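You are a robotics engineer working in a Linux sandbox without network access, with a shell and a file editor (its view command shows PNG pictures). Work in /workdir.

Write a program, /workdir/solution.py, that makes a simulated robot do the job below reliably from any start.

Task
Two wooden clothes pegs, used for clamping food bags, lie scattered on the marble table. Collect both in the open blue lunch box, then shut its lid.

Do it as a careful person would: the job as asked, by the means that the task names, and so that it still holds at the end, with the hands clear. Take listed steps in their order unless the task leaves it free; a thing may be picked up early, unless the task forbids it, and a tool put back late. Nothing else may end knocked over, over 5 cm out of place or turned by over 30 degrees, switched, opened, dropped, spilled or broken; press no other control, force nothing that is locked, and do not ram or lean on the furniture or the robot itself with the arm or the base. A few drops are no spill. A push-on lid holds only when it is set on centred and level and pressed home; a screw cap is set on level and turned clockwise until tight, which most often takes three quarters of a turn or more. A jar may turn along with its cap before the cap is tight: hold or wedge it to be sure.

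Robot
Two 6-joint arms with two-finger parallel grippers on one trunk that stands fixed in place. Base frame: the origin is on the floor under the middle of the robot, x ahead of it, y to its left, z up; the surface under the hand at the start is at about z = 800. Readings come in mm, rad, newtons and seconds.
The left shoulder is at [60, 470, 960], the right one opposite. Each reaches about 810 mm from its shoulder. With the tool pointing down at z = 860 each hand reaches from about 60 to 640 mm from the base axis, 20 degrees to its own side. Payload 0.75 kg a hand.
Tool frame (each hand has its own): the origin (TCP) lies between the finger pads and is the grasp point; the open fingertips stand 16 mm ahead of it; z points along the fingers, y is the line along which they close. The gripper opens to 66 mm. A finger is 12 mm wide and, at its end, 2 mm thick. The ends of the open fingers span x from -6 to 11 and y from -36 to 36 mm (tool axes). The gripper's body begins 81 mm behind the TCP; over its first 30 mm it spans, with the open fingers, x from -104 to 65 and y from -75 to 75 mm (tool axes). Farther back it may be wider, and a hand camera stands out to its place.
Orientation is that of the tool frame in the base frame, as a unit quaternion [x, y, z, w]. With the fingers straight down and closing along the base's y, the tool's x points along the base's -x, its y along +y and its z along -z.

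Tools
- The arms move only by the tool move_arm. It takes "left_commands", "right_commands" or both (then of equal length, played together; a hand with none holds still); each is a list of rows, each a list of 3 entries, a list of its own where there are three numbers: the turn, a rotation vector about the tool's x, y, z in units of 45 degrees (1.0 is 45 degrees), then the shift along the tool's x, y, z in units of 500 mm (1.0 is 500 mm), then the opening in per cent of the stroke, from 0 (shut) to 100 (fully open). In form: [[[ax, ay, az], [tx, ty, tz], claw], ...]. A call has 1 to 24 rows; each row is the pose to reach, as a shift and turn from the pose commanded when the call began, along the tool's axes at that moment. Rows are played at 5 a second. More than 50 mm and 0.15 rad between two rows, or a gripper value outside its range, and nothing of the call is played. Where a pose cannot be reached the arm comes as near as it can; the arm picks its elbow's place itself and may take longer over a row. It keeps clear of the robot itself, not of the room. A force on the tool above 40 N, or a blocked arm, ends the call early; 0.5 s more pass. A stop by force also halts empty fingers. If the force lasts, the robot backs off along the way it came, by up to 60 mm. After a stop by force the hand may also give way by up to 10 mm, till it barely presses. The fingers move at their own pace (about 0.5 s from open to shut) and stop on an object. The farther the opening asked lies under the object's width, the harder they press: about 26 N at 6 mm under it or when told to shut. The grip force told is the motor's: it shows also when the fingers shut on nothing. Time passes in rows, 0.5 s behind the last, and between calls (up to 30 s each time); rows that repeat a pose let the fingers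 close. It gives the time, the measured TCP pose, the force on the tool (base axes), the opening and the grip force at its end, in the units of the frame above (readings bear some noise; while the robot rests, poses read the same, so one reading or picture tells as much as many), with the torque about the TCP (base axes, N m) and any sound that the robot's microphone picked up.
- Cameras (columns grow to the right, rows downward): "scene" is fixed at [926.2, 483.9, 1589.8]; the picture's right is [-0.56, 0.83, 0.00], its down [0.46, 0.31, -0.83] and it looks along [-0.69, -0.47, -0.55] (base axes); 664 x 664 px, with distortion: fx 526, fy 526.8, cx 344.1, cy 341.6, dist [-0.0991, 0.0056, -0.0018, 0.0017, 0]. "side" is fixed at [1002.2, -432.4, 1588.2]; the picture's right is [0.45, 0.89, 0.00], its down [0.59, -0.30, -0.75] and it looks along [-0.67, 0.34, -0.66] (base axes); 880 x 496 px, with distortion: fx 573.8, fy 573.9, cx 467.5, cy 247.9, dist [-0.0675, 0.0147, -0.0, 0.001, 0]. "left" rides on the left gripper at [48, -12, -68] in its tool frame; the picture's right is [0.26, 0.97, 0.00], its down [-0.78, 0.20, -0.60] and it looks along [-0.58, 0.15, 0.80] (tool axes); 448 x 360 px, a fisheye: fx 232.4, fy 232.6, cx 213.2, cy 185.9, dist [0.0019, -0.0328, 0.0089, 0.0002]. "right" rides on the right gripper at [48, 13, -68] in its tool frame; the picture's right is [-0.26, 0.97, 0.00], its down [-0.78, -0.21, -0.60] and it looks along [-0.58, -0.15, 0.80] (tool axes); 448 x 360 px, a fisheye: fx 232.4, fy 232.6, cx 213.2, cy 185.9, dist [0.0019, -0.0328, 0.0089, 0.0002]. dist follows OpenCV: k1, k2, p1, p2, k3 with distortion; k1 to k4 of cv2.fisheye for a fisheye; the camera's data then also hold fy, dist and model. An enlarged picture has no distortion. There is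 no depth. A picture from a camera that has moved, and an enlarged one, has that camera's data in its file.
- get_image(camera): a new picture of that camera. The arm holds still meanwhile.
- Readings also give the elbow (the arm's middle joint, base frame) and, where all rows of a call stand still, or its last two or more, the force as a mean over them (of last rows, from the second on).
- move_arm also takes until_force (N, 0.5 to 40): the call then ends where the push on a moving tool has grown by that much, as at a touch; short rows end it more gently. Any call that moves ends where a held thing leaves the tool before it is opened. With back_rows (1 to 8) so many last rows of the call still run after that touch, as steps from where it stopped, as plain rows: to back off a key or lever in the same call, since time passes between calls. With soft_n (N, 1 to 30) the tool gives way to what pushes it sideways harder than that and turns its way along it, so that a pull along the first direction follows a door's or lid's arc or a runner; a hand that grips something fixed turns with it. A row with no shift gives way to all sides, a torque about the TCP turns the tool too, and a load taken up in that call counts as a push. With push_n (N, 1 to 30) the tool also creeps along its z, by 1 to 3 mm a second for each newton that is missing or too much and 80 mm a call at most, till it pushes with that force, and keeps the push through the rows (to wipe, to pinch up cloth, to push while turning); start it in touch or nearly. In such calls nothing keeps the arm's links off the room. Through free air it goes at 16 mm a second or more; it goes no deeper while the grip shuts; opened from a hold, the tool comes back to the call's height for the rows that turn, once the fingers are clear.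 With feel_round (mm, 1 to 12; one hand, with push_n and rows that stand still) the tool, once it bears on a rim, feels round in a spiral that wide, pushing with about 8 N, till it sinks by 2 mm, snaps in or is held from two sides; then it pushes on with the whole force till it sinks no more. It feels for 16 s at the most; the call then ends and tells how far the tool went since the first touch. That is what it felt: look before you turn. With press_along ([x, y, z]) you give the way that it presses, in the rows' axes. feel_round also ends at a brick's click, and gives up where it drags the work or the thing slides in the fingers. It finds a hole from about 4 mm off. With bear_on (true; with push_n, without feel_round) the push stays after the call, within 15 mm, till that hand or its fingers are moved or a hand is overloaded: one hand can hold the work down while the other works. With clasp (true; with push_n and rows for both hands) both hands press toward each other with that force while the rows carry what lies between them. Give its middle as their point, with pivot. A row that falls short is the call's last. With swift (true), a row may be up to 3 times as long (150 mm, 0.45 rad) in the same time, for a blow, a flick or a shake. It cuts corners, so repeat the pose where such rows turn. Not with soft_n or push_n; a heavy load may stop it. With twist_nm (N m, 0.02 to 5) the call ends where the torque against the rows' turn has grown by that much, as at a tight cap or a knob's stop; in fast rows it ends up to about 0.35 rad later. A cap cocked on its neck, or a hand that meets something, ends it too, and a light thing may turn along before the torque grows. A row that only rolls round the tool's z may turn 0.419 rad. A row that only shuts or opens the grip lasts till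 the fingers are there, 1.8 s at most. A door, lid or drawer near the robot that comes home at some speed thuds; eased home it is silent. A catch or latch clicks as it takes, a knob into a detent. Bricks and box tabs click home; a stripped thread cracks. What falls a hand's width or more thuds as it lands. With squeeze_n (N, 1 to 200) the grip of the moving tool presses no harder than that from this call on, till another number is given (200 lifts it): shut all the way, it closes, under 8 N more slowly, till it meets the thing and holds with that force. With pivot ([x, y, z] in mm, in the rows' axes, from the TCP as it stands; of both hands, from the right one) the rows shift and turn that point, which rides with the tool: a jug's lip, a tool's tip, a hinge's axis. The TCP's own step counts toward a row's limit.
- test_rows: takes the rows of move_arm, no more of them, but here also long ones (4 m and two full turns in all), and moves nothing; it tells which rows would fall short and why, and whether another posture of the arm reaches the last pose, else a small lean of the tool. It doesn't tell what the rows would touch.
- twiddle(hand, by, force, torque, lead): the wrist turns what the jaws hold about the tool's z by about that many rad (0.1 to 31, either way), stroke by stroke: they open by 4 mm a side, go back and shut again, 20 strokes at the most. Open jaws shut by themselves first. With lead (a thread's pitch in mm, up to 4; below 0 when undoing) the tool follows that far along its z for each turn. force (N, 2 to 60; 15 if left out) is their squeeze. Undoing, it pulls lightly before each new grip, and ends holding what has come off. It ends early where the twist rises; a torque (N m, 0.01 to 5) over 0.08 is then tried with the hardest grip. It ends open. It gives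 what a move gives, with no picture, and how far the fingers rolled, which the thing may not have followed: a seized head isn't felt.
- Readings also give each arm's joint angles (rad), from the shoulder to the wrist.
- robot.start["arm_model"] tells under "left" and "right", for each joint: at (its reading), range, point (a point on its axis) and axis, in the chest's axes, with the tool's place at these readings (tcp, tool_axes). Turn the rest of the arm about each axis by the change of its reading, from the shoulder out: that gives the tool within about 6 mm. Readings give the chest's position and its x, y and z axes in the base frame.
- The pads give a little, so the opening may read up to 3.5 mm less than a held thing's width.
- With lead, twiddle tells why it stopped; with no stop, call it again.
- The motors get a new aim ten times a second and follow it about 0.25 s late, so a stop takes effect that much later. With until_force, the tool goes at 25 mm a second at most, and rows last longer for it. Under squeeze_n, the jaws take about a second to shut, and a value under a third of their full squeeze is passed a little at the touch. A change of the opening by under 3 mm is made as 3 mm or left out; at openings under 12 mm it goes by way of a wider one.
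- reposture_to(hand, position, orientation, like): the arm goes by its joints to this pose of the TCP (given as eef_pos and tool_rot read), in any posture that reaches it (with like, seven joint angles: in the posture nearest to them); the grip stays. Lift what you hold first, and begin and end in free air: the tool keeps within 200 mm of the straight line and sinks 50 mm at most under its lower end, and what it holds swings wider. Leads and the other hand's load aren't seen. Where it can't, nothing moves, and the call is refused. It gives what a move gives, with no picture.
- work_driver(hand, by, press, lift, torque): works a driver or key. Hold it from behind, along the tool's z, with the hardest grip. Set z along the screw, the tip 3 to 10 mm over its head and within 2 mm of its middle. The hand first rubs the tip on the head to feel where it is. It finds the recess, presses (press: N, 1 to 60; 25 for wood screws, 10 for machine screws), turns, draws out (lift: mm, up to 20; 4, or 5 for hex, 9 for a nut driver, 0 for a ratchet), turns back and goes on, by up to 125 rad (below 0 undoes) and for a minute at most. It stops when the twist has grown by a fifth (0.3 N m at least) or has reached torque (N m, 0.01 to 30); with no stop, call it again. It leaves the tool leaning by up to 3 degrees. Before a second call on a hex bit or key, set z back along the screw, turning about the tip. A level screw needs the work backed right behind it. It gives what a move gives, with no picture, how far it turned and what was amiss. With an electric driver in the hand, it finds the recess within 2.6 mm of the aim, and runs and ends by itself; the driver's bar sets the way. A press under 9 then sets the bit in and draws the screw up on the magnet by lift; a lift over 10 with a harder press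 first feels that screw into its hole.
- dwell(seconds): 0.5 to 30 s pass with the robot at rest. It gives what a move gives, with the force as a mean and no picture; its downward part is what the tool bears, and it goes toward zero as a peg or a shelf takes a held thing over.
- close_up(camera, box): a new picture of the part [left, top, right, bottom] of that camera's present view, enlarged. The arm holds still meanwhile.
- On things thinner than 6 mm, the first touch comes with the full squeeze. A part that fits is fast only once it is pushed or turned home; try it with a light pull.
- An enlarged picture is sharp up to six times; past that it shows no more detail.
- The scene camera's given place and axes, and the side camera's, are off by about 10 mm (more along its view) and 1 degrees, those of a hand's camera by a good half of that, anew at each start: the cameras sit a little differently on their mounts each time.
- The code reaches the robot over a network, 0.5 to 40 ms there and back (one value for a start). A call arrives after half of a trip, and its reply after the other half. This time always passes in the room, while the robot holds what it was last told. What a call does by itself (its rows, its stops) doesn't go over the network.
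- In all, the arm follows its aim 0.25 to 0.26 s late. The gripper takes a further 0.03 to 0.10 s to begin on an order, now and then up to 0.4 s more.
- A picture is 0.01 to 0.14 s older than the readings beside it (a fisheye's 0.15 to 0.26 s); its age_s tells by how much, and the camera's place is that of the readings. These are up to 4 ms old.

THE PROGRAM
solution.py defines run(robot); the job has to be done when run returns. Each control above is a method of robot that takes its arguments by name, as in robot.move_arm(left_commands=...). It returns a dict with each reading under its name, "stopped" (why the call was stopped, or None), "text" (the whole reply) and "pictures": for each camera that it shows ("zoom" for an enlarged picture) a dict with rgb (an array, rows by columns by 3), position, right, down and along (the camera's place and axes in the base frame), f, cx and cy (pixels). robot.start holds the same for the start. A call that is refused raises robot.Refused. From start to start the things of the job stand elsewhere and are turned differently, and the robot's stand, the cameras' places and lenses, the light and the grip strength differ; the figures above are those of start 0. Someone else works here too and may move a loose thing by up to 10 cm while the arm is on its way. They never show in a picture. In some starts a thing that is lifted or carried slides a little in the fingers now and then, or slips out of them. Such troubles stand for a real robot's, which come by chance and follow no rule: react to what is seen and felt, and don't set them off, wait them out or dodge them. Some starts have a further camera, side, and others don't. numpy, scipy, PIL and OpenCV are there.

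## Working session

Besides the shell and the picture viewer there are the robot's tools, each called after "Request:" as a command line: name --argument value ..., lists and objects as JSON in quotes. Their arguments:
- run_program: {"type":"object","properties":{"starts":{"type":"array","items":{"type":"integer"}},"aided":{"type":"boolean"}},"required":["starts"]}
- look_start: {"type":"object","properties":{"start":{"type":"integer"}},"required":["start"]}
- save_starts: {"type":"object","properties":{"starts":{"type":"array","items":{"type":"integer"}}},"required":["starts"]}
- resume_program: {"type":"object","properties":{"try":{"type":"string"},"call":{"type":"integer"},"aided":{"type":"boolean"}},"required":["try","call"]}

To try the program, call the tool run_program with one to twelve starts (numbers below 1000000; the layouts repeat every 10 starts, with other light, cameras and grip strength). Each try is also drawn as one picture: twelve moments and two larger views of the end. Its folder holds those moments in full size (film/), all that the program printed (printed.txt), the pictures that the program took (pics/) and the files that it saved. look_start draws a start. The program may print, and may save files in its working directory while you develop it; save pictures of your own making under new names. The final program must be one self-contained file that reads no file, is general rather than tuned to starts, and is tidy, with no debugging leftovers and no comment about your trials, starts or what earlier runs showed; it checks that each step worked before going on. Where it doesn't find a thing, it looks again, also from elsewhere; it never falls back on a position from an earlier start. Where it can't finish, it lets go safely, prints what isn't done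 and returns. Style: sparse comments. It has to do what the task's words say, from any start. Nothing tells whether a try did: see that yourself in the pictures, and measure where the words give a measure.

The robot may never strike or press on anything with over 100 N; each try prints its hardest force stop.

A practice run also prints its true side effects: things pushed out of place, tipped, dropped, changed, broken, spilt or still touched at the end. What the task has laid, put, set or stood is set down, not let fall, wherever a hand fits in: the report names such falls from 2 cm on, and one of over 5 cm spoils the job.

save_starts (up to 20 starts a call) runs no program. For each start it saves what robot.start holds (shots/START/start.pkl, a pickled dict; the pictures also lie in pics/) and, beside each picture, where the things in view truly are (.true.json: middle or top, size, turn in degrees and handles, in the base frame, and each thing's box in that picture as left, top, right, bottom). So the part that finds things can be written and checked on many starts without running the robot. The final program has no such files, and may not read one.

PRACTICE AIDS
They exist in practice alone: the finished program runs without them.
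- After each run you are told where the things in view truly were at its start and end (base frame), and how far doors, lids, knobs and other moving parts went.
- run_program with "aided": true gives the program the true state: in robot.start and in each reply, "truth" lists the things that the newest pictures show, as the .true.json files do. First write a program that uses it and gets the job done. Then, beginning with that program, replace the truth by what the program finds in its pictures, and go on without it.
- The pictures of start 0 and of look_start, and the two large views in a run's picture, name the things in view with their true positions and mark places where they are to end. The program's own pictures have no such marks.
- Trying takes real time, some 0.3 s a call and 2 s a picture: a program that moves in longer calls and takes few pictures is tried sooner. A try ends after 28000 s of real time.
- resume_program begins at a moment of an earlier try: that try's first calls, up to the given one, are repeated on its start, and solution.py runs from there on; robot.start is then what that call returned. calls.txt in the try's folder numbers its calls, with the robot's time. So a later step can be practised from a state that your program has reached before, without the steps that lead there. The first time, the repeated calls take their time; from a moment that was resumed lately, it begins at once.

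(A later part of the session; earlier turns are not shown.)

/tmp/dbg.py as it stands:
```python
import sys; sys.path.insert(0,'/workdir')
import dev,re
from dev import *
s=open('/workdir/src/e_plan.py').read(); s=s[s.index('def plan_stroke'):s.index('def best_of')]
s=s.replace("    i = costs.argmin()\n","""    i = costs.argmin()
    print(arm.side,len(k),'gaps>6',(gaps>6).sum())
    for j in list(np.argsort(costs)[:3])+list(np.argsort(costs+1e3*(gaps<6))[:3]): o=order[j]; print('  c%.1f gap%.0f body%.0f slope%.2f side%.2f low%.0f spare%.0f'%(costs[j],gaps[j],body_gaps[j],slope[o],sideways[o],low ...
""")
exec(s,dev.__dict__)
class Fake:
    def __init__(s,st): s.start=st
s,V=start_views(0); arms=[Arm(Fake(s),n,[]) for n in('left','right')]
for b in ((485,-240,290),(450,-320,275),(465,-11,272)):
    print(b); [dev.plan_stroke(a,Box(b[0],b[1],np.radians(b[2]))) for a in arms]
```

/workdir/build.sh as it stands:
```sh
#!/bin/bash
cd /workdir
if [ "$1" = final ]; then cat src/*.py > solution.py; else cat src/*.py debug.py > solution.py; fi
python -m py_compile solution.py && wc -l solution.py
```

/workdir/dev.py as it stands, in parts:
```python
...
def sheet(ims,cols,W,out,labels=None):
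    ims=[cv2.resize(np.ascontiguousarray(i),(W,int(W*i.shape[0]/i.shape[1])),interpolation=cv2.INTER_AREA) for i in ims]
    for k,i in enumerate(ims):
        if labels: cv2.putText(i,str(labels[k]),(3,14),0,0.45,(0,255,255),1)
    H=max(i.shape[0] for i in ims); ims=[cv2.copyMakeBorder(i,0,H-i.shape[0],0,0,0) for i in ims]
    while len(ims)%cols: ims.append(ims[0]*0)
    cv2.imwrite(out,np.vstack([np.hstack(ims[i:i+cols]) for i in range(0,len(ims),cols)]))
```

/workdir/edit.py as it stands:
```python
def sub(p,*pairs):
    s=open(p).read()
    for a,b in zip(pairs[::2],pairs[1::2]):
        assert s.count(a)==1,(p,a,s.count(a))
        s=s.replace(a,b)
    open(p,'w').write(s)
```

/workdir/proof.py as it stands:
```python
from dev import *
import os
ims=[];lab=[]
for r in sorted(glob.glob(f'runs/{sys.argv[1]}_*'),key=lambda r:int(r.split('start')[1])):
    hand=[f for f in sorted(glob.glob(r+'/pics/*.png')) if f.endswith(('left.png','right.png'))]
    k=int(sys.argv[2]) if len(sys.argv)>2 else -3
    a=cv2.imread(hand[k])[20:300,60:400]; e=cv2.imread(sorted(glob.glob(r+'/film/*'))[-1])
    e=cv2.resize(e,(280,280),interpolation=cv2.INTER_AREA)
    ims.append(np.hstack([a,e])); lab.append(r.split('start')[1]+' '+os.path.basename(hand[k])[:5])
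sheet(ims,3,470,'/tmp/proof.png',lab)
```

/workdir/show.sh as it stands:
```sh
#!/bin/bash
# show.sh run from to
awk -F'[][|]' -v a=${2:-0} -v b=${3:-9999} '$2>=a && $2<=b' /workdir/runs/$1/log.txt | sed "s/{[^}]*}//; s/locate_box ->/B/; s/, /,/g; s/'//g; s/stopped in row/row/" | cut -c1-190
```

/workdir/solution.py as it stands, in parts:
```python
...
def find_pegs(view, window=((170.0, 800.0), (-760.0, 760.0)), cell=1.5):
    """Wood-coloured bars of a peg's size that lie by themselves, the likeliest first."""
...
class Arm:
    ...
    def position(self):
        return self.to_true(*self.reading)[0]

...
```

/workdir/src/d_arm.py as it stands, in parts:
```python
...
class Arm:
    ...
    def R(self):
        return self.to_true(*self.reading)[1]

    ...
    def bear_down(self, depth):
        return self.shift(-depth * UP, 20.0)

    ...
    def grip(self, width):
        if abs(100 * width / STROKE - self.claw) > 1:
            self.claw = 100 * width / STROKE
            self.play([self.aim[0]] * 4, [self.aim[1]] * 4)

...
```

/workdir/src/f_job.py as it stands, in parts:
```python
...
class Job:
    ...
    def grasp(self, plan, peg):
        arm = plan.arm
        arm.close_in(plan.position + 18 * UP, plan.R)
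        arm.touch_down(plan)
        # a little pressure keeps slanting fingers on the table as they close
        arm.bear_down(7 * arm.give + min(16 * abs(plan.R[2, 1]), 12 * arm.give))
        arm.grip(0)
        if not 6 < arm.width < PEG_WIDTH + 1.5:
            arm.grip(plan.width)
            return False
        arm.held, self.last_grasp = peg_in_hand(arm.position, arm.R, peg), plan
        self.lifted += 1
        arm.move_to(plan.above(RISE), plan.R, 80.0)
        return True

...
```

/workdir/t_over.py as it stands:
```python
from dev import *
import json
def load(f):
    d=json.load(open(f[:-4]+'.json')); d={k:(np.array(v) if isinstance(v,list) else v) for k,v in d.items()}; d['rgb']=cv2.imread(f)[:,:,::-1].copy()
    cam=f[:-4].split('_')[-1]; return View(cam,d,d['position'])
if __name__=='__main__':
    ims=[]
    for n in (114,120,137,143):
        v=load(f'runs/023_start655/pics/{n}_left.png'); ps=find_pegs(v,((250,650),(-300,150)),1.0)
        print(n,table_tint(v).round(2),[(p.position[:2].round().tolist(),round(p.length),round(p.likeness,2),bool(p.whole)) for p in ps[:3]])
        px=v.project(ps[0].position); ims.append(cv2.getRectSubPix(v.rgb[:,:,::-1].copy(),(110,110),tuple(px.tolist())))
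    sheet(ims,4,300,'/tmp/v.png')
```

Request:
run_program --starts '[2000,3101,4202,5303,6404,7505,8606,9707,10808,11909]'

```text
start 2000: the program ran to its end; ended at 135 s after 107 calls; force stops 0; side effects: none; picture: runs/025_start2000/film.png
truly, at the start (base frame, mm): clothes peg middle [404.0, -16.0, 805.0], turned 146.0 degrees; lunch box middle [334.0, -299.0, 821.0], turned 158.0 degrees; clothes peg middle [435.0, -495.0, 805.0], turned 129.0 degrees; lunch box lid middle [292.0, -402.0, 910.0], turned to 105.0 degrees (shut 0.0, open 105.0); dial middle [570.0, 420.0, 848.0], turned to 0.0 degrees (shut 0.0, open 355.0); banana middle [550.0, 580.0, 819.0], turned -78.0 degrees; kitchen timer middle [570.0, 420.0, 817.0], turned -102.0 degrees; lolly stick middle [564.0, -435.0, 821.0], turned -87.0 degrees
truly, at the end (base frame, mm): clothes peg middle [359.0, -307.0, 809.0], turned -23.0 degrees; lunch box middle [338.0, -296.0, 821.0], turned 158.0 degrees; lunch box lid middle [339.0, -294.0, 867.0], turned to -0.0 degrees (shut 0.0, open 105.0); banana middle [550.0, 580.0, 819.0], turned -78.0 degrees; dial middle [570.0, 420.0, 848.0], turned to 0.0 degrees (shut 0.0, open 355.0); lolly stick middle [564.0, -435.0, 821.0], turned -87.0 degrees; lolly stick middle [584.0, -435.0, 821.0], turned -92.0 degrees; teaspoon middle [580.0, -570.0, 807.0], turned 5.0 degrees; kitchen timer middle [570.0, 420.0, 817.0], turned -102.0 degrees; lolly stick middle [605.0, -435.0, 821.0], turned -88.0 degrees; saucer middle [595.0, -435.0, 810.0], turned -90.0 degrees; lolly stick middle [626.0, -435.0, 821.0], turned -94.0 degrees
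truly, parts that move: lunch box lid turns from 0 (shut) to 105 (open) degrees: 105 at the start, -0 to 105 on the way, -0 at the end; dial turns from 0 (shut) to 355 (open) degrees: 0 at the start, 0 to 0 on the way, 0 at the end
Both pegs are in the lunch box and its lid is shut.

start 3101: the program ran to its end; ended at 166 s after 132 calls; force stops 0; side effects: none; picture: runs/025_start3101/film.png
truly, at the start (base frame, mm): clothes peg middle [456.0, 343.0, 805.0], turned -41.0 degrees; lunch box middle [437.0, -56.0, 821.0], turned -7.0 degrees; clothes peg middle [465.0, -248.0, 805.0], turned 73.0 degrees; lunch box lid middle [451.0, 55.0, 910.0], turned to 105.0 degrees (shut 0.0, open 105.0)
truly, at the end (base frame, mm): clothes peg middle [414.0, -74.0, 809.0], turned -11.0 degrees; lunch box middle [435.0, -51.0, 821.0], turned -10.0 degrees; lunch box lid middle [434.0, -54.0, 867.0], turned to -0.0 degrees (shut 0.0, open 105.0)
truly, parts that move: lunch box lid turns from 0 (shut) to 105 (open) degrees: 105 at the start, -0 to 105 on the way, -0 at the end; dial turns from 0 (shut) to 355 (open) degrees: 0 at the start, 0 to 0 on the way, 0 at the end; linen drawer slides from 0 (shut) to 340 (open) mm: 0 at the start, 0 to 0 on the way, 0 at the end; cutlery drawer slides from 0 (shut) to 340 (open) mm: 0 at the start, 0 to 0 on the way, 0 at the end
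Both pegs are in the lunch box and its lid is shut.

start 4202: the program ran to its end; ended at 165 s after 133 calls; force stops 0; side effects: none; picture: runs/025_start4202/film.png
truly, at the start (base frame, mm): clothes peg middle [445.0, 291.0, 805.0], turned -137.0 degrees; lunch box middle [411.0, -50.0, 821.0], turned -111.0 degrees; clothes peg middle [484.0, -251.0, 805.0], turned -37.0 degrees; lunch box lid middle [516.0, -90.0, 910.0], turned to 105.0 degrees (shut 0.0, open 105.0); lolly stick middle [614.0, -335.0, 821.0], turned -87.0 degrees
truly, at the end (base frame, mm): clothes peg middle [439.0, -8.0, 809.0], turned 161.0 degrees; lunch box middle [408.0, -46.0, 821.0], turned -111.0 degrees; clothes peg middle [410.0, -65.0, 809.0], turned 69.0 degrees; lunch box lid middle [405.0, -45.0, 867.0], turned to -0.0 degrees (shut 0.0, open 105.0); dial middle [620.0, 520.0, 848.0], turned to 0.0 degrees (shut 0.0, open 355.0); kitchen timer middle [620.0, 520.0, 817.0], turned -102.0 degrees; banana middle [600.0, 680.0, 819.0], turned -78.0 degrees; teaspoon middle [630.0, -470.0, 807.0], turned 5.0 degrees; lolly stick middle [614.0, -335.0, 821.0], turned -87.0 degrees
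truly, parts that move: lunch box lid turns from 0 (shut) to 105 (open) degrees: 105 at the start, -0 to 105 on the way, -0 at the end; dial turns from 0 (shut) to 355 (open) degrees: 0 at the start, 0 to 0 on the way, 0 at the end
Both pegs are in the lunch box and its lid is shut.

start 5303: the program ran to its end; ended at 157 s after 120 calls; force stops 0; side effects: none; picture: runs/025_start5303/film.png
truly, at the start (base frame, mm): clothes peg middle [386.0, 278.0, 805.0], turned 167.0 degrees; lunch box middle [346.0, 3.0, 821.0], turned 158.0 degrees; clothes peg middle [472.0, -180.0, 805.0], turned 158.0 degrees; lunch box lid middle [304.0, -101.0, 910.0], turned to 105.0 degrees (shut 0.0, open 105.0)
truly, at the end (base frame, mm): lunch box middle [344.0, 4.0, 821.0], turned 158.0 degrees; lunch box lid middle [345.0, 6.0, 867.0], turned to -0.0 degrees (shut 0.0, open 105.0); dial middle [570.0, 470.0, 848.0], turned to 0.0 degrees (shut 0.0, open 355.0); banana middle [550.0, 630.0, 819.0], turned -78.0 degrees; kitchen timer middle [570.0, 470.0, 817.0], turned -102.0 degrees; lolly stick middle [564.0, -385.0, 821.0], turned -87.0 degrees; teaspoon middle [580.0, -520.0, 807.0], turned 5.0 degrees; lolly stick middle [584.0, -385.0, 821.0], turned -92.0 degrees; lolly stick middle [605.0, -385.0, 821.0], turned -88.0 degrees; saucer middle [595.0, -385.0, 810.0], turned -90.0 degrees
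truly, parts that move: lunch box lid turns from 0 (shut) to 105 (open) degrees: 105 at the start, -0 to 105 on the way, -0 at the end; dial turns from 0 (shut) to 355 (open) degrees: 0 at the start, 0 to 0 on the way, 0 at the end
Both pegs are in the lunch box and its lid is shut.

start 6404: the program ran to its end; ended at 162 s after 119 calls; force stops 0; side effects: none; picture: runs/025_start6404/film.png
truly, at the start (base frame, mm): clothes peg middle [279.0, 256.0, 805.0], turned 171.0 degrees; lunch box middle [367.0, 106.0, 821.0], turned -146.0 degrees; clothes peg middle [456.0, -158.0, 805.0], turned 114.0 degrees; lunch box lid middle [430.0, 14.0, 910.0], turned to 105.0 degrees (shut 0.0, open 105.0); dial middle [570.0, 520.0, 848.0], turned to 0.0 degrees (shut 0.0, open 355.0); spoon middle [669.0, 246.0, 857.0], turned -50.0 degrees; kitchen timer middle [570.0, 520.0, 817.0], turned -102.0 degrees
truly, at the end (base frame, mm): lunch box middle [364.0, 109.0, 821.0], turned -144.0 degrees; lunch box lid middle [362.0, 111.0, 867.0], turned to -0.0 degrees (shut 0.0, open 105.0); dial middle [570.0, 520.0, 848.0], turned to 0.0 degrees (shut 0.0, open 355.0); kitchen timer middle [570.0, 520.0, 817.0], turned -102.0 degrees; banana middle [550.0, 680.0, 819.0], turned -78.0 degrees; teaspoon middle [580.0, -470.0, 807.0], turned 5.0 degrees; lolly stick middle [564.0, -335.0, 821.0], turned -87.0 degrees
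truly, parts that move: lunch box lid turns from 0 (shut) to 105 (open) degrees: 105 at the start, -0 to 105 on the way, -0 at the end; dial turns from 0 (shut) to 355 (open) degrees: 0 at the start, 0 to 0 on the way, 0 at the end
Both pegs are in the lunch box and its lid is shut.

start 7505: the program ran to its end; ended at 137 s after 106 calls; force stops 0; side effects: none; picture: runs/025_start7505/film.png
truly, at the start (base frame, mm): clothes peg middle [561.0, 273.0, 805.0], turned -91.0 degrees; lunch box middle [432.0, 150.0, 821.0], turned 93.0 degrees; clothes peg middle [460.0, -39.0, 805.0], turned -8.0 degrees; lunch box lid middle [320.0, 144.0, 910.0], turned to 105.0 degrees (shut 0.0, open 105.0); dial middle [620.0, 470.0, 848.0], turned to 0.0 degrees (shut 0.0, open 355.0)
truly, at the end (base frame, mm): lunch box middle [437.0, 151.0, 821.0], turned 94.0 degrees; lunch box lid middle [440.0, 151.0, 867.0], turned to -0.0 degrees (shut 0.0, open 105.0); dial middle [620.0, 470.0, 848.0], turned to 0.0 degrees (shut 0.0, open 355.0); banana middle [600.0, 630.0, 819.0], turned -78.0 degrees; kitchen timer middle [620.0, 470.0, 817.0], turned -102.0 degrees
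truly, parts that move: lunch box lid turns from 0 (shut) to 105 (open) degrees: 105 at the start, -0 to 105 on the way, -0 at the end; dial turns from 0 (shut) to 355 (open) degrees: 0 at the start, 0 to 0 on the way, 0 at the end; kitchen scale tare button slides from 0 (shut) to 2 (open) mm: -0 at the start, -0 to -0 on the way, -0 at the end; cutlery drawer slides from 0 (shut) to 340 (open) mm: 0 at the start, 0 to 0 on the way, 0 at the end
Both pegs are in the lunch box and its lid is shut.

start 8606: the program ran to its end; ended at 202 s after 157 calls; force stops 0; side effects: none; picture: runs/025_start8606/film.png
truly, at the start (base frame, mm): clothes peg middle [468.0, 72.0, 805.0], turned -23.0 degrees; lunch box middle [367.0, -124.0, 821.0], turned -50.0 degrees; clothes peg middle [289.0, -427.0, 805.0], turned 162.0 degrees; lunch box lid middle [452.0, -51.0, 910.0], turned to 105.0 degrees (shut 0.0, open 105.0); lolly stick middle [564.0, -335.0, 821.0], turned -87.0 degrees; lolly stick middle [584.0, -335.0, 821.0], turned -92.0 degrees; lolly stick middle [605.0, -335.0, 821.0], turned -88.0 degrees; saucer middle [595.0, -335.0, 810.0], turned -90.0 degrees; lolly stick middle [626.0, -335.0, 821.0], turned -94.0 degrees; teaspoon middle [580.0, -470.0, 807.0], turned 5.0 degrees
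truly, at the end (base frame, mm): lunch box middle [365.0, -126.0, 821.0], turned -49.0 degrees; lunch box lid middle [363.0, -127.0, 867.0], turned to -0.0 degrees (shut 0.0, open 105.0); teaspoon middle [580.0, -470.0, 807.0], turned 5.0 degrees; lolly stick middle [564.0, -335.0, 821.0], turned -87.0 degrees; lolly stick middle [584.0, -335.0, 821.0], turned -92.0 degrees
truly, parts that move: lunch box lid turns from 0 (shut) to 105 (open) degrees: 105 at the start, -0 to 105 on the way, -0 at the end; dial turns from 0 (shut) to 355 (open) degrees: 0 at the start, 0 to 0 on the way, 0 at the end
Both pegs are in the lunch box and its lid is shut.

start 9707: the program ran to its end; ended at 159 s after 117 calls; force stops 0; side effects: none; picture: runs/025_start9707/film.png
truly, at the start (base frame, mm): clothes peg middle [537.0, 56.0, 805.0], turned 132.0 degrees; lunch box middle [439.0, -128.0, 821.0], turned 109.0 degrees; clothes peg middle [358.0, -337.0, 805.0], turned -176.0 degrees; lunch box lid middle [334.0, -165.0, 910.0], turned to 105.0 degrees (shut 0.0, open 105.0); dial middle [620.0, 420.0, 848.0], turned to 0.0 degrees (shut 0.0, open 355.0)
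truly, at the end (base frame, mm): clothes peg middle [427.0, -93.0, 809.0], turned 106.0 degrees; lunch box middle [442.0, -128.0, 821.0], turned 109.0 degrees; clothes peg middle [445.0, -149.0, 809.0], turned 48.0 degrees; lunch box lid middle [445.0, -127.0, 867.0], turned to -0.0 degrees (shut 0.0, open 105.0); banana middle [600.0, 580.0, 819.0], turned -78.0 degrees; lolly stick middle [614.0, -435.0, 821.0], turned -87.0 degrees; dial middle [620.0, 420.0, 848.0], turned to 0.0 degrees (shut 0.0, open 355.0); lolly stick middle [634.0, -435.0, 821.0], turned -92.0 degrees; teaspoon middle [630.0, -570.0, 807.0], turned 5.0 degrees; kitchen timer middle [620.0, 420.0, 817.0], turned -102.0 degrees
truly, parts that move: lunch box lid turns from 0 (shut) to 105 (open) degrees: 105 at the start, -0 to 105 on the way, -0 at the end; dial turns from 0 (shut) to 355 (open) degrees: 0 at the start, 0 to 0 on the way, 0 at the end; linen drawer slides from 0 (shut) to 340 (open) mm: 0 at the start, 0 to 0 on the way, 0 at the end
Both pegs are in the lunch box and its lid is shut.

start 10808: the program ran to its end; ended at 164 s after 124 calls; force stops 0; side effects: none; picture: runs/025_start10808/film.png
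truly, at the start (base frame, mm): clothes peg middle [432.0, 292.0, 805.0], turned -101.0 degrees; lunch box middle [421.0, 19.0, 821.0], turned 39.0 degrees; clothes peg middle [468.0, -217.0, 805.0], turned -51.0 degrees; lunch box lid middle [351.0, 106.0, 910.0], turned to 105.0 degrees (shut 0.0, open 105.0)
truly, at the end (base frame, mm): lunch box middle [420.0, 18.0, 821.0], turned 39.0 degrees; lunch box lid middle [422.0, 16.0, 867.0], turned to -0.0 degrees (shut 0.0, open 105.0); dial middle [620.0, 520.0, 848.0], turned to 0.0 degrees (shut 0.0, open 355.0)
truly, parts that move: lunch box lid turns from 0 (shut) to 105 (open) degrees: 105 at the start, -0 to 105 on the way, -0 at the end; dial turns from 0 (shut) to 355 (open) degrees: 0 at the start, 0 to 0 on the way, 0 at the end
Both pegs are in the lunch box and its lid is shut.

start 11909: the program ran to its end; ended at 156 s after 117 calls; force stops 0; side effects: none; picture: runs/025_start11909/film.png
truly, at the start (base frame, mm): clothes peg middle [380.0, 153.0, 805.0], turned -83.0 degrees; lunch box middle [465.0, -11.0, 821.0], turned -88.0 degrees; clothes peg middle [419.0, -174.0, 805.0], turned -11.0 degrees; lunch box lid middle [577.0, -8.0, 910.0], turned to 105.0 degrees (shut 0.0, open 105.0); lolly stick middle [614.0, -285.0, 821.0], turned -87.0 degrees; lolly stick middle [634.0, -285.0, 821.0], turned -92.0 degrees; linen drawer middle [507.0, -195.0, 698.0], slid to 0.0 (shut 0.0, open 340.0); lolly stick middle [655.0, -285.0, 821.0], turned -88.0 degrees; saucer middle [645.0, -285.0, 810.0], turned -90.0 degrees
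truly, at the end (base frame, mm): clothes peg middle [463.0, 36.0, 809.0], turned -162.0 degrees; lunch box middle [463.0, -3.0, 821.0], turned -89.0 degrees; clothes peg middle [479.0, -19.0, 809.0], turned 91.0 degrees; lunch box lid middle [460.0, -3.0, 867.0], turned to -0.0 degrees (shut 0.0, open 105.0); dial middle [620.0, 570.0, 848.0], turned to 0.0 degrees (shut 0.0, open 355.0); kitchen timer middle [620.0, 570.0, 817.0], turned -102.0 degrees; banana middle [600.0, 730.0, 819.0], turned -78.0 degrees
truly, parts that move: lunch box lid turns from 0 (shut) to 105 (open) degrees: 105 at the start, -0 to 105 on the way, -0 at the end; linen drawer slides from 0 (shut) to 340 (open) mm: 0 at the start, 0 to 0 on the way, 0 at the end; dial turns from 0 (shut) to 355 (open) degrees: 0 at the start, 0 to 0 on the way, 0 at the end; cutlery drawer slides from 0 (shut) to 340 (open) mm: 0 at the start, 0 to 0 on the way, 0 at the end
Both pegs are in the lunch box and its lid is shut.
```

```bash
cd /workdir && export OMP_NUM_THREADS=1 && python proof.py 025 && python - <<'EOF'
from dev import *
import os
fs=[f for f in sorted(glob.glob('runs/025_start8606/pics/*.png')) if f.endswith(('left.png','right.png')) and int(os.path.basename(f)[:3])>0]
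sheet([cv2.imread(f) for f in fs],7,190,'/tmp/v.png',[os.path.basename(f)[:5] for f in fs])
EOF
cmp solution.py /tmp/final_v2.py && cmp solution.py runs/025_start2000/solution.py && echo same; grep -n -i -E "truth|debug|open\(|pickle|imwrite" solution.py | wc -l
```

```text
same
0
```

View /tmp/proof.png

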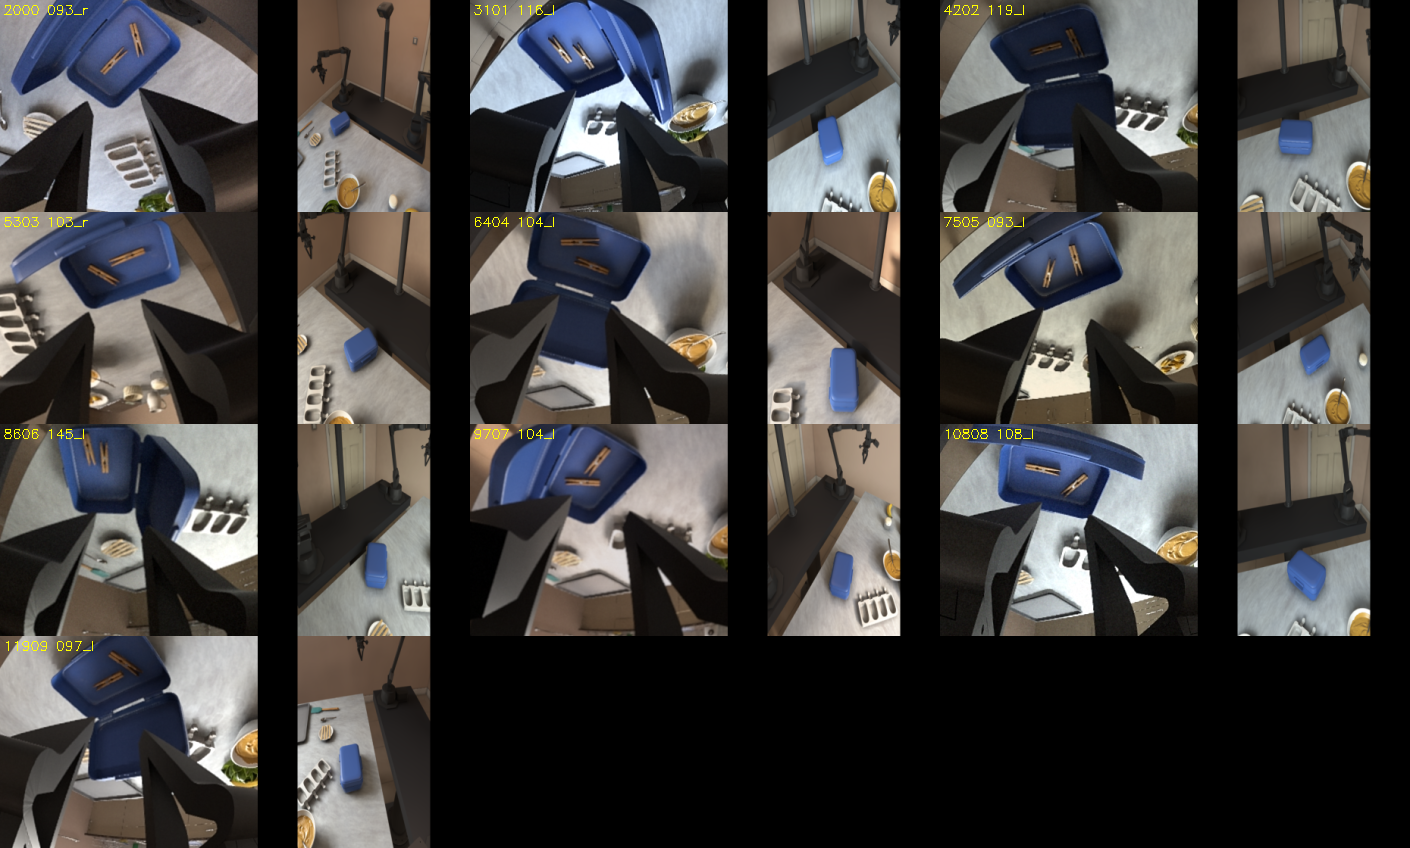

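View /tmp/v.png

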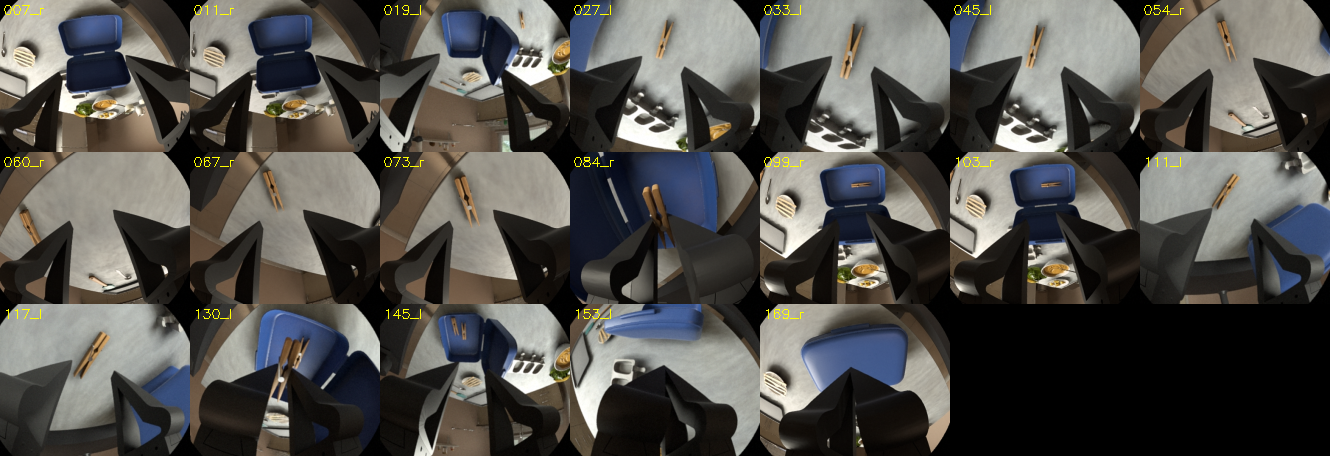

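```bash
cd /workdir && export OMP_NUM_THREADS=1 && sed -n 20,42p runs/025_start8606/calls.txt | tr '\n' ';'; echo; ls runs/025_start8606/pics | grep png | sed -n 10,24p | tr '\n' ' '; echo; python - <<'EOF'
from t_over import *
import os
P=np.array([468,72,805.]); ims=[];lab=[]
for f in sorted(glob.glob('runs/025_start8606/pics/*.png')):
    n=int(os.path.basename(f)[:3])
    if 26<n<48 and 'right' not in f:
        v=load(f); ps=[p for p in find_pegs(v) if np.linalg.norm(p.position-P)<120]
        print(os.path.basename(f),[(p.position[:2].round().tolist(),round(np.degrees(p.yaw)%180),round(p.length),round(float(p.likeness),2),bool(p.whole)) for p in ps[:1]])
for r in sorted(glob.glob('runs/025_*')): print(r[14:],len([f for f in glob.glob(r+'/pics/*.png') if f.endswith(('left.png','right.png')) and not os.path.basename(f).startswith('000')]),end='; ')
EOF
./build.sh >/dev/null; cp solution.py /tmp/dbg.py; cp /tmp/final_v2.py solution.py; for r in runs/013_start*6 runs/014_start*6 runs/021_start96; do ./show.sh ${r#runs/} 2>/dev/null | grep -E "choose_grasp -> left|grasp -> \(.*left" | cut -c1-90 | head -3; done
```

```text
20 32.3 s move_arm;21 33.9 s move_arm;22 34.9 s dwell;23 35.0 s get_image;24 35.0 s get_image;25 35.1 s get_image;26 36.7 s move_arm;27 38.0 s move_arm;28 39.1 s dwell;29 39.1 s get_image;30 40.4 s move_arm;31 41.9 s move_arm;32 43.4 s move_arm;33 45.0 s move_arm;34 46.7 s move_arm;35 48.2 s move_arm;36 48.3 s get_image;37 48.4 s get_image;38 49.7 s dwell;39 49.7 s get_image;40 49.8 s get_image;41 49.8 s get_image;42 53.9 s move_arm;
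013_side.png 019_left.png 020_scene.png 021_side.png 027_left.png 028_scene.png 029_side.png 033_left.png 042_scene.png 043_side.png 045_left.png 046_scene.png 047_side.png 054_right.png 055_scene.png 
027_left.png [([466.0, 76.0], 159, 70, 0.99, True)]
028_scene.png [([475.0, 56.0], 157, 69, 0.94, True)]
029_side.png [([467.0, 73.0], 157, 70, 0.98, True)]
033_left.png [([469.0, 77.0], 160, 70, 0.98, True)]
042_scene.png [([473.0, 50.0], 156, 69, 0.95, True)]
043_side.png []
045_left.png [([466.0, 70.0], 159, 70, 0.99, True)]
046_scene.png [([473.0, 50.0], 156, 69, 0.95, True)]
047_side.png []
10808 14; 11909 14; 2000 13; 3101 16; 4202 17; 5303 14; 6404 14; 7505 13; 8606 19; 9707 14; [48|56] choose_grasp -> left [468,78,819] c13.9 tilt14 roll14
[71|85] grasp -> (True,left,11.2,[7,0,15],[465,96,866],[[472,94,867],[348,-106,809]])
[11|15] choose_grasp -> left [453,64,819] c12.6 tilt14 roll14
[76|86] choose_grasp -> left [362,56,821] c21.7 tilt30 roll13
[91|107] grasp -> (True,left,11.1,[-13,0,20],[357,79,881],[[372,90,881],[337,-101,809]])
[41|53] choose_grasp -> left [462,61,819] c12.8 tilt14 roll14
[59|75] choose_grasp -> left [514,71,820] c6.7 tilt14 roll6
[72|91] grasp -> (True,left,11.1,[6,0,10],[489,83,873],[[500,89,874],[431,-214,805]])
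```

View /workdir/runs/025_start8606/film.png

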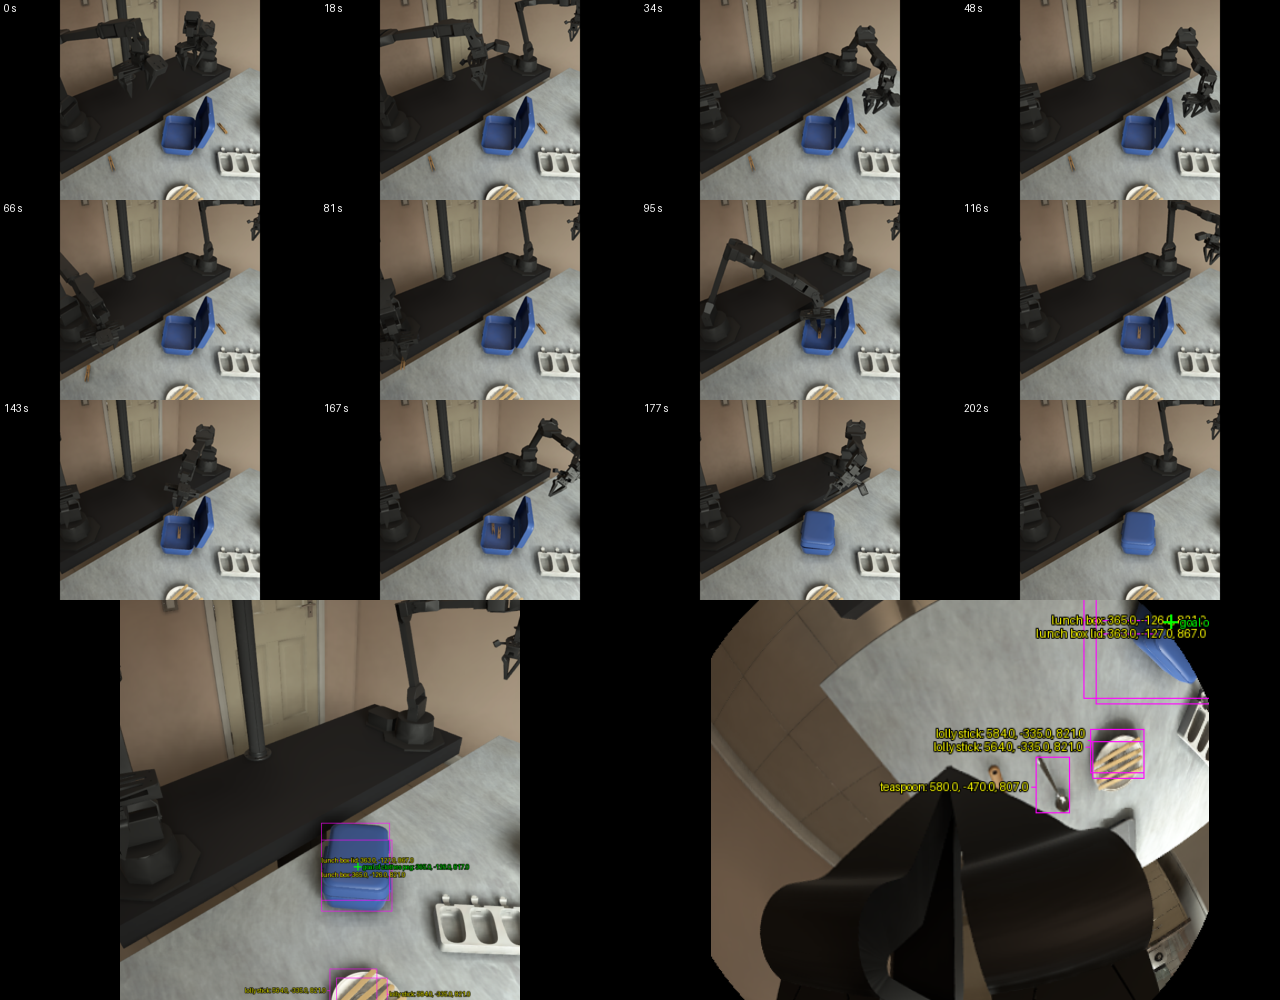

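```bash
cd /workdir && cat > solution.py <<'EOF'
import numpy as np, cv2
from scipy.spatial.transform import Rotation
def run(robot):
    s = robot.start; R = Rotation.from_quat(s["left_tool_rot"]).as_matrix()
    def show(r): print(r["left_eef_pos"], r["left_force"], r["left_width"])
    show(s); print("roll", np.degrees(np.arcsin(R[2,1])).round(), "pitch", np.degrees(np.arcsin(R[2,0])).round())
    ims = [robot.get_image(camera="left")["pictures"]["left"]["rgb"]]
    for k in range(3):
        show(robot.move_arm(left_commands=[[[0,0,0],(R.T @ [0,0,-4*(i+1)] / 500).tolist(), 63.6] for i in range(2)]))
    ims.append(robot.get_image(camera="left")["pictures"]["left"]["rgb"])
    cv2.imwrite("mine.png", np.hstack(ims)[..., ::-1])
EOF
```

```text
(no output)
```

Request:
resume_program --try "025_start8606" --call 32

```text
start 8606: the program ran to its end; ended at 46 s after 5 calls; force stops 0; side effects: none; picture: runs/026_start8606/film.png
truly, at the start (base frame, mm): clothes peg middle [468.0, 72.0, 805.0], turned -23.0 degrees; lunch box middle [367.0, -124.0, 821.0], turned -50.0 degrees; clothes peg middle [289.0, -427.0, 805.0], turned 162.0 degrees; lunch box lid middle [452.0, -51.0, 910.0], turned to 105.0 degrees (shut 0.0, open 105.0); lolly stick middle [564.0, -335.0, 821.0], turned -87.0 degrees; lolly stick middle [584.0, -335.0, 821.0], turned -92.0 degrees; lolly stick middle [605.0, -335.0, 821.0], turned -88.0 degrees; saucer middle [595.0, -335.0, 810.0], turned -90.0 degrees; lolly stick middle [626.0, -335.0, 821.0], turned -94.0 degrees; teaspoon middle [580.0, -470.0, 807.0], turned 5.0 degrees
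truly, at the end (base frame, mm): clothes peg middle [468.0, 72.0, 805.0], turned -23.0 degrees; lunch box middle [367.0, -124.0, 821.0], turned -50.0 degrees; clothes peg middle [289.0, -427.0, 805.0], turned 162.0 degrees; lunch box lid middle [452.0, -51.0, 910.0], turned to 105.0 degrees (shut 0.0, open 105.0); ice lolly mould middle [654.0, -22.0, 813.0], turned -137.0 degrees; bowl middle [702.0, 207.0, 837.0], turned -90.0 degrees; lettuce middle [858.0, 170.0, 844.0], turned -90.0 degrees; lolly stick middle [564.0, -335.0, 821.0], turned -87.0 degrees; lolly stick middle [584.0, -335.0, 821.0], turned -92.0 degrees; saucer middle [595.0, -335.0, 810.0], turned -90.0 degrees; lolly stick middle [605.0, -335.0, 821.0], turned -88.0 degrees; teaspoon middle [580.0, -470.0, 807.0], turned 5.0 degrees; lolly stick middle [626.0, -335.0, 821.0], turned -94.0 degrees
truly, parts that move: lunch box lid turns from 0 (shut) to 105 (open) degrees: 105 at the start, 105 to 105 on the way, 105 at the end
[478.4, 77.1, 825.1] [-4.8, 5.1, 3.5] 42.0
roll -16.0 pitch 3.0
[479.0, 77.2, 822.5] [3.1, -0.4, 12.4] 42.1
[479.2, 77.2, 822.4] [6.2, -1.3, 21.1] 42.1
[479.5, 77.2, 822.4] [0.3, 4.1, 28.8] 42.1
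```

```bash
cd /workdir && cp /tmp/final_v2.py solution.py && python - <<'EOF'
import re,glob,numpy as np
rows=[]
for r in sorted(glob.glob('runs/0[12]*/log.txt')):
    if r[5:8]<'013': continue
    last=None;F=None
    for l in open(r):
        m=re.search(r'choose_grasp -> .* roll(\d+)',l)
        if m: last=int(m[1])
        m=re.search(r"bear_down -> \((\d+), \[(.*?)\], 'F', \[(.*?)\]",l)
        if m: F=(int(m[1]),int(m[3].split(',')[2]))
        m=re.search(r"\] grasp -> \((\w+)",l)
        if m: rows.append((last,*F,m[1]=='True'))
a=np.array(rows,float); print(len(a))
for lo,hi in((0,6),(6,17),(17,30)):
    x=a[(a[:,0]>=lo)&(a[:,0]<hi)]; print(lo,hi,len(x),'Fz',np.percentile(x[:,2],[0,10,25,50,75,100]),'depth',np.percentile(x[:,1],[0,50,100]),'failed',x[x[:,3]==0,2])
EOF
```

```text
116
0 6 75 Fz [ 4.   6.   7.5 10.  12.  16. ] depth [ 2.  6. 12.] failed []
6 17 30 Fz [ 7.    9.   10.25 13.   15.   23.  ] depth [ 6. 11. 17.] failed []
17 30 11 Fz [10.  11.  13.  15.  16.5 24. ] depth [ 8. 14. 19.] failed [15. 14.]
```

```bash
cd /workdir && python - <<'EOF'
from edit import sub
sub('src/f_job.py','''12 * arm.give))
        arm.grip(0)
''','''12 * arm.give))
        for _ in range(2):
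            if arm.force[2] < 7:
                arm.bear_down(5 * arm.give)
        arm.grip(0)
''')
EOF
./build.sh final && cp solution.py /tmp/final_v3.py && awk 'length>120' solution.py | wc -l
```

```text
1457 solution.py
0
```

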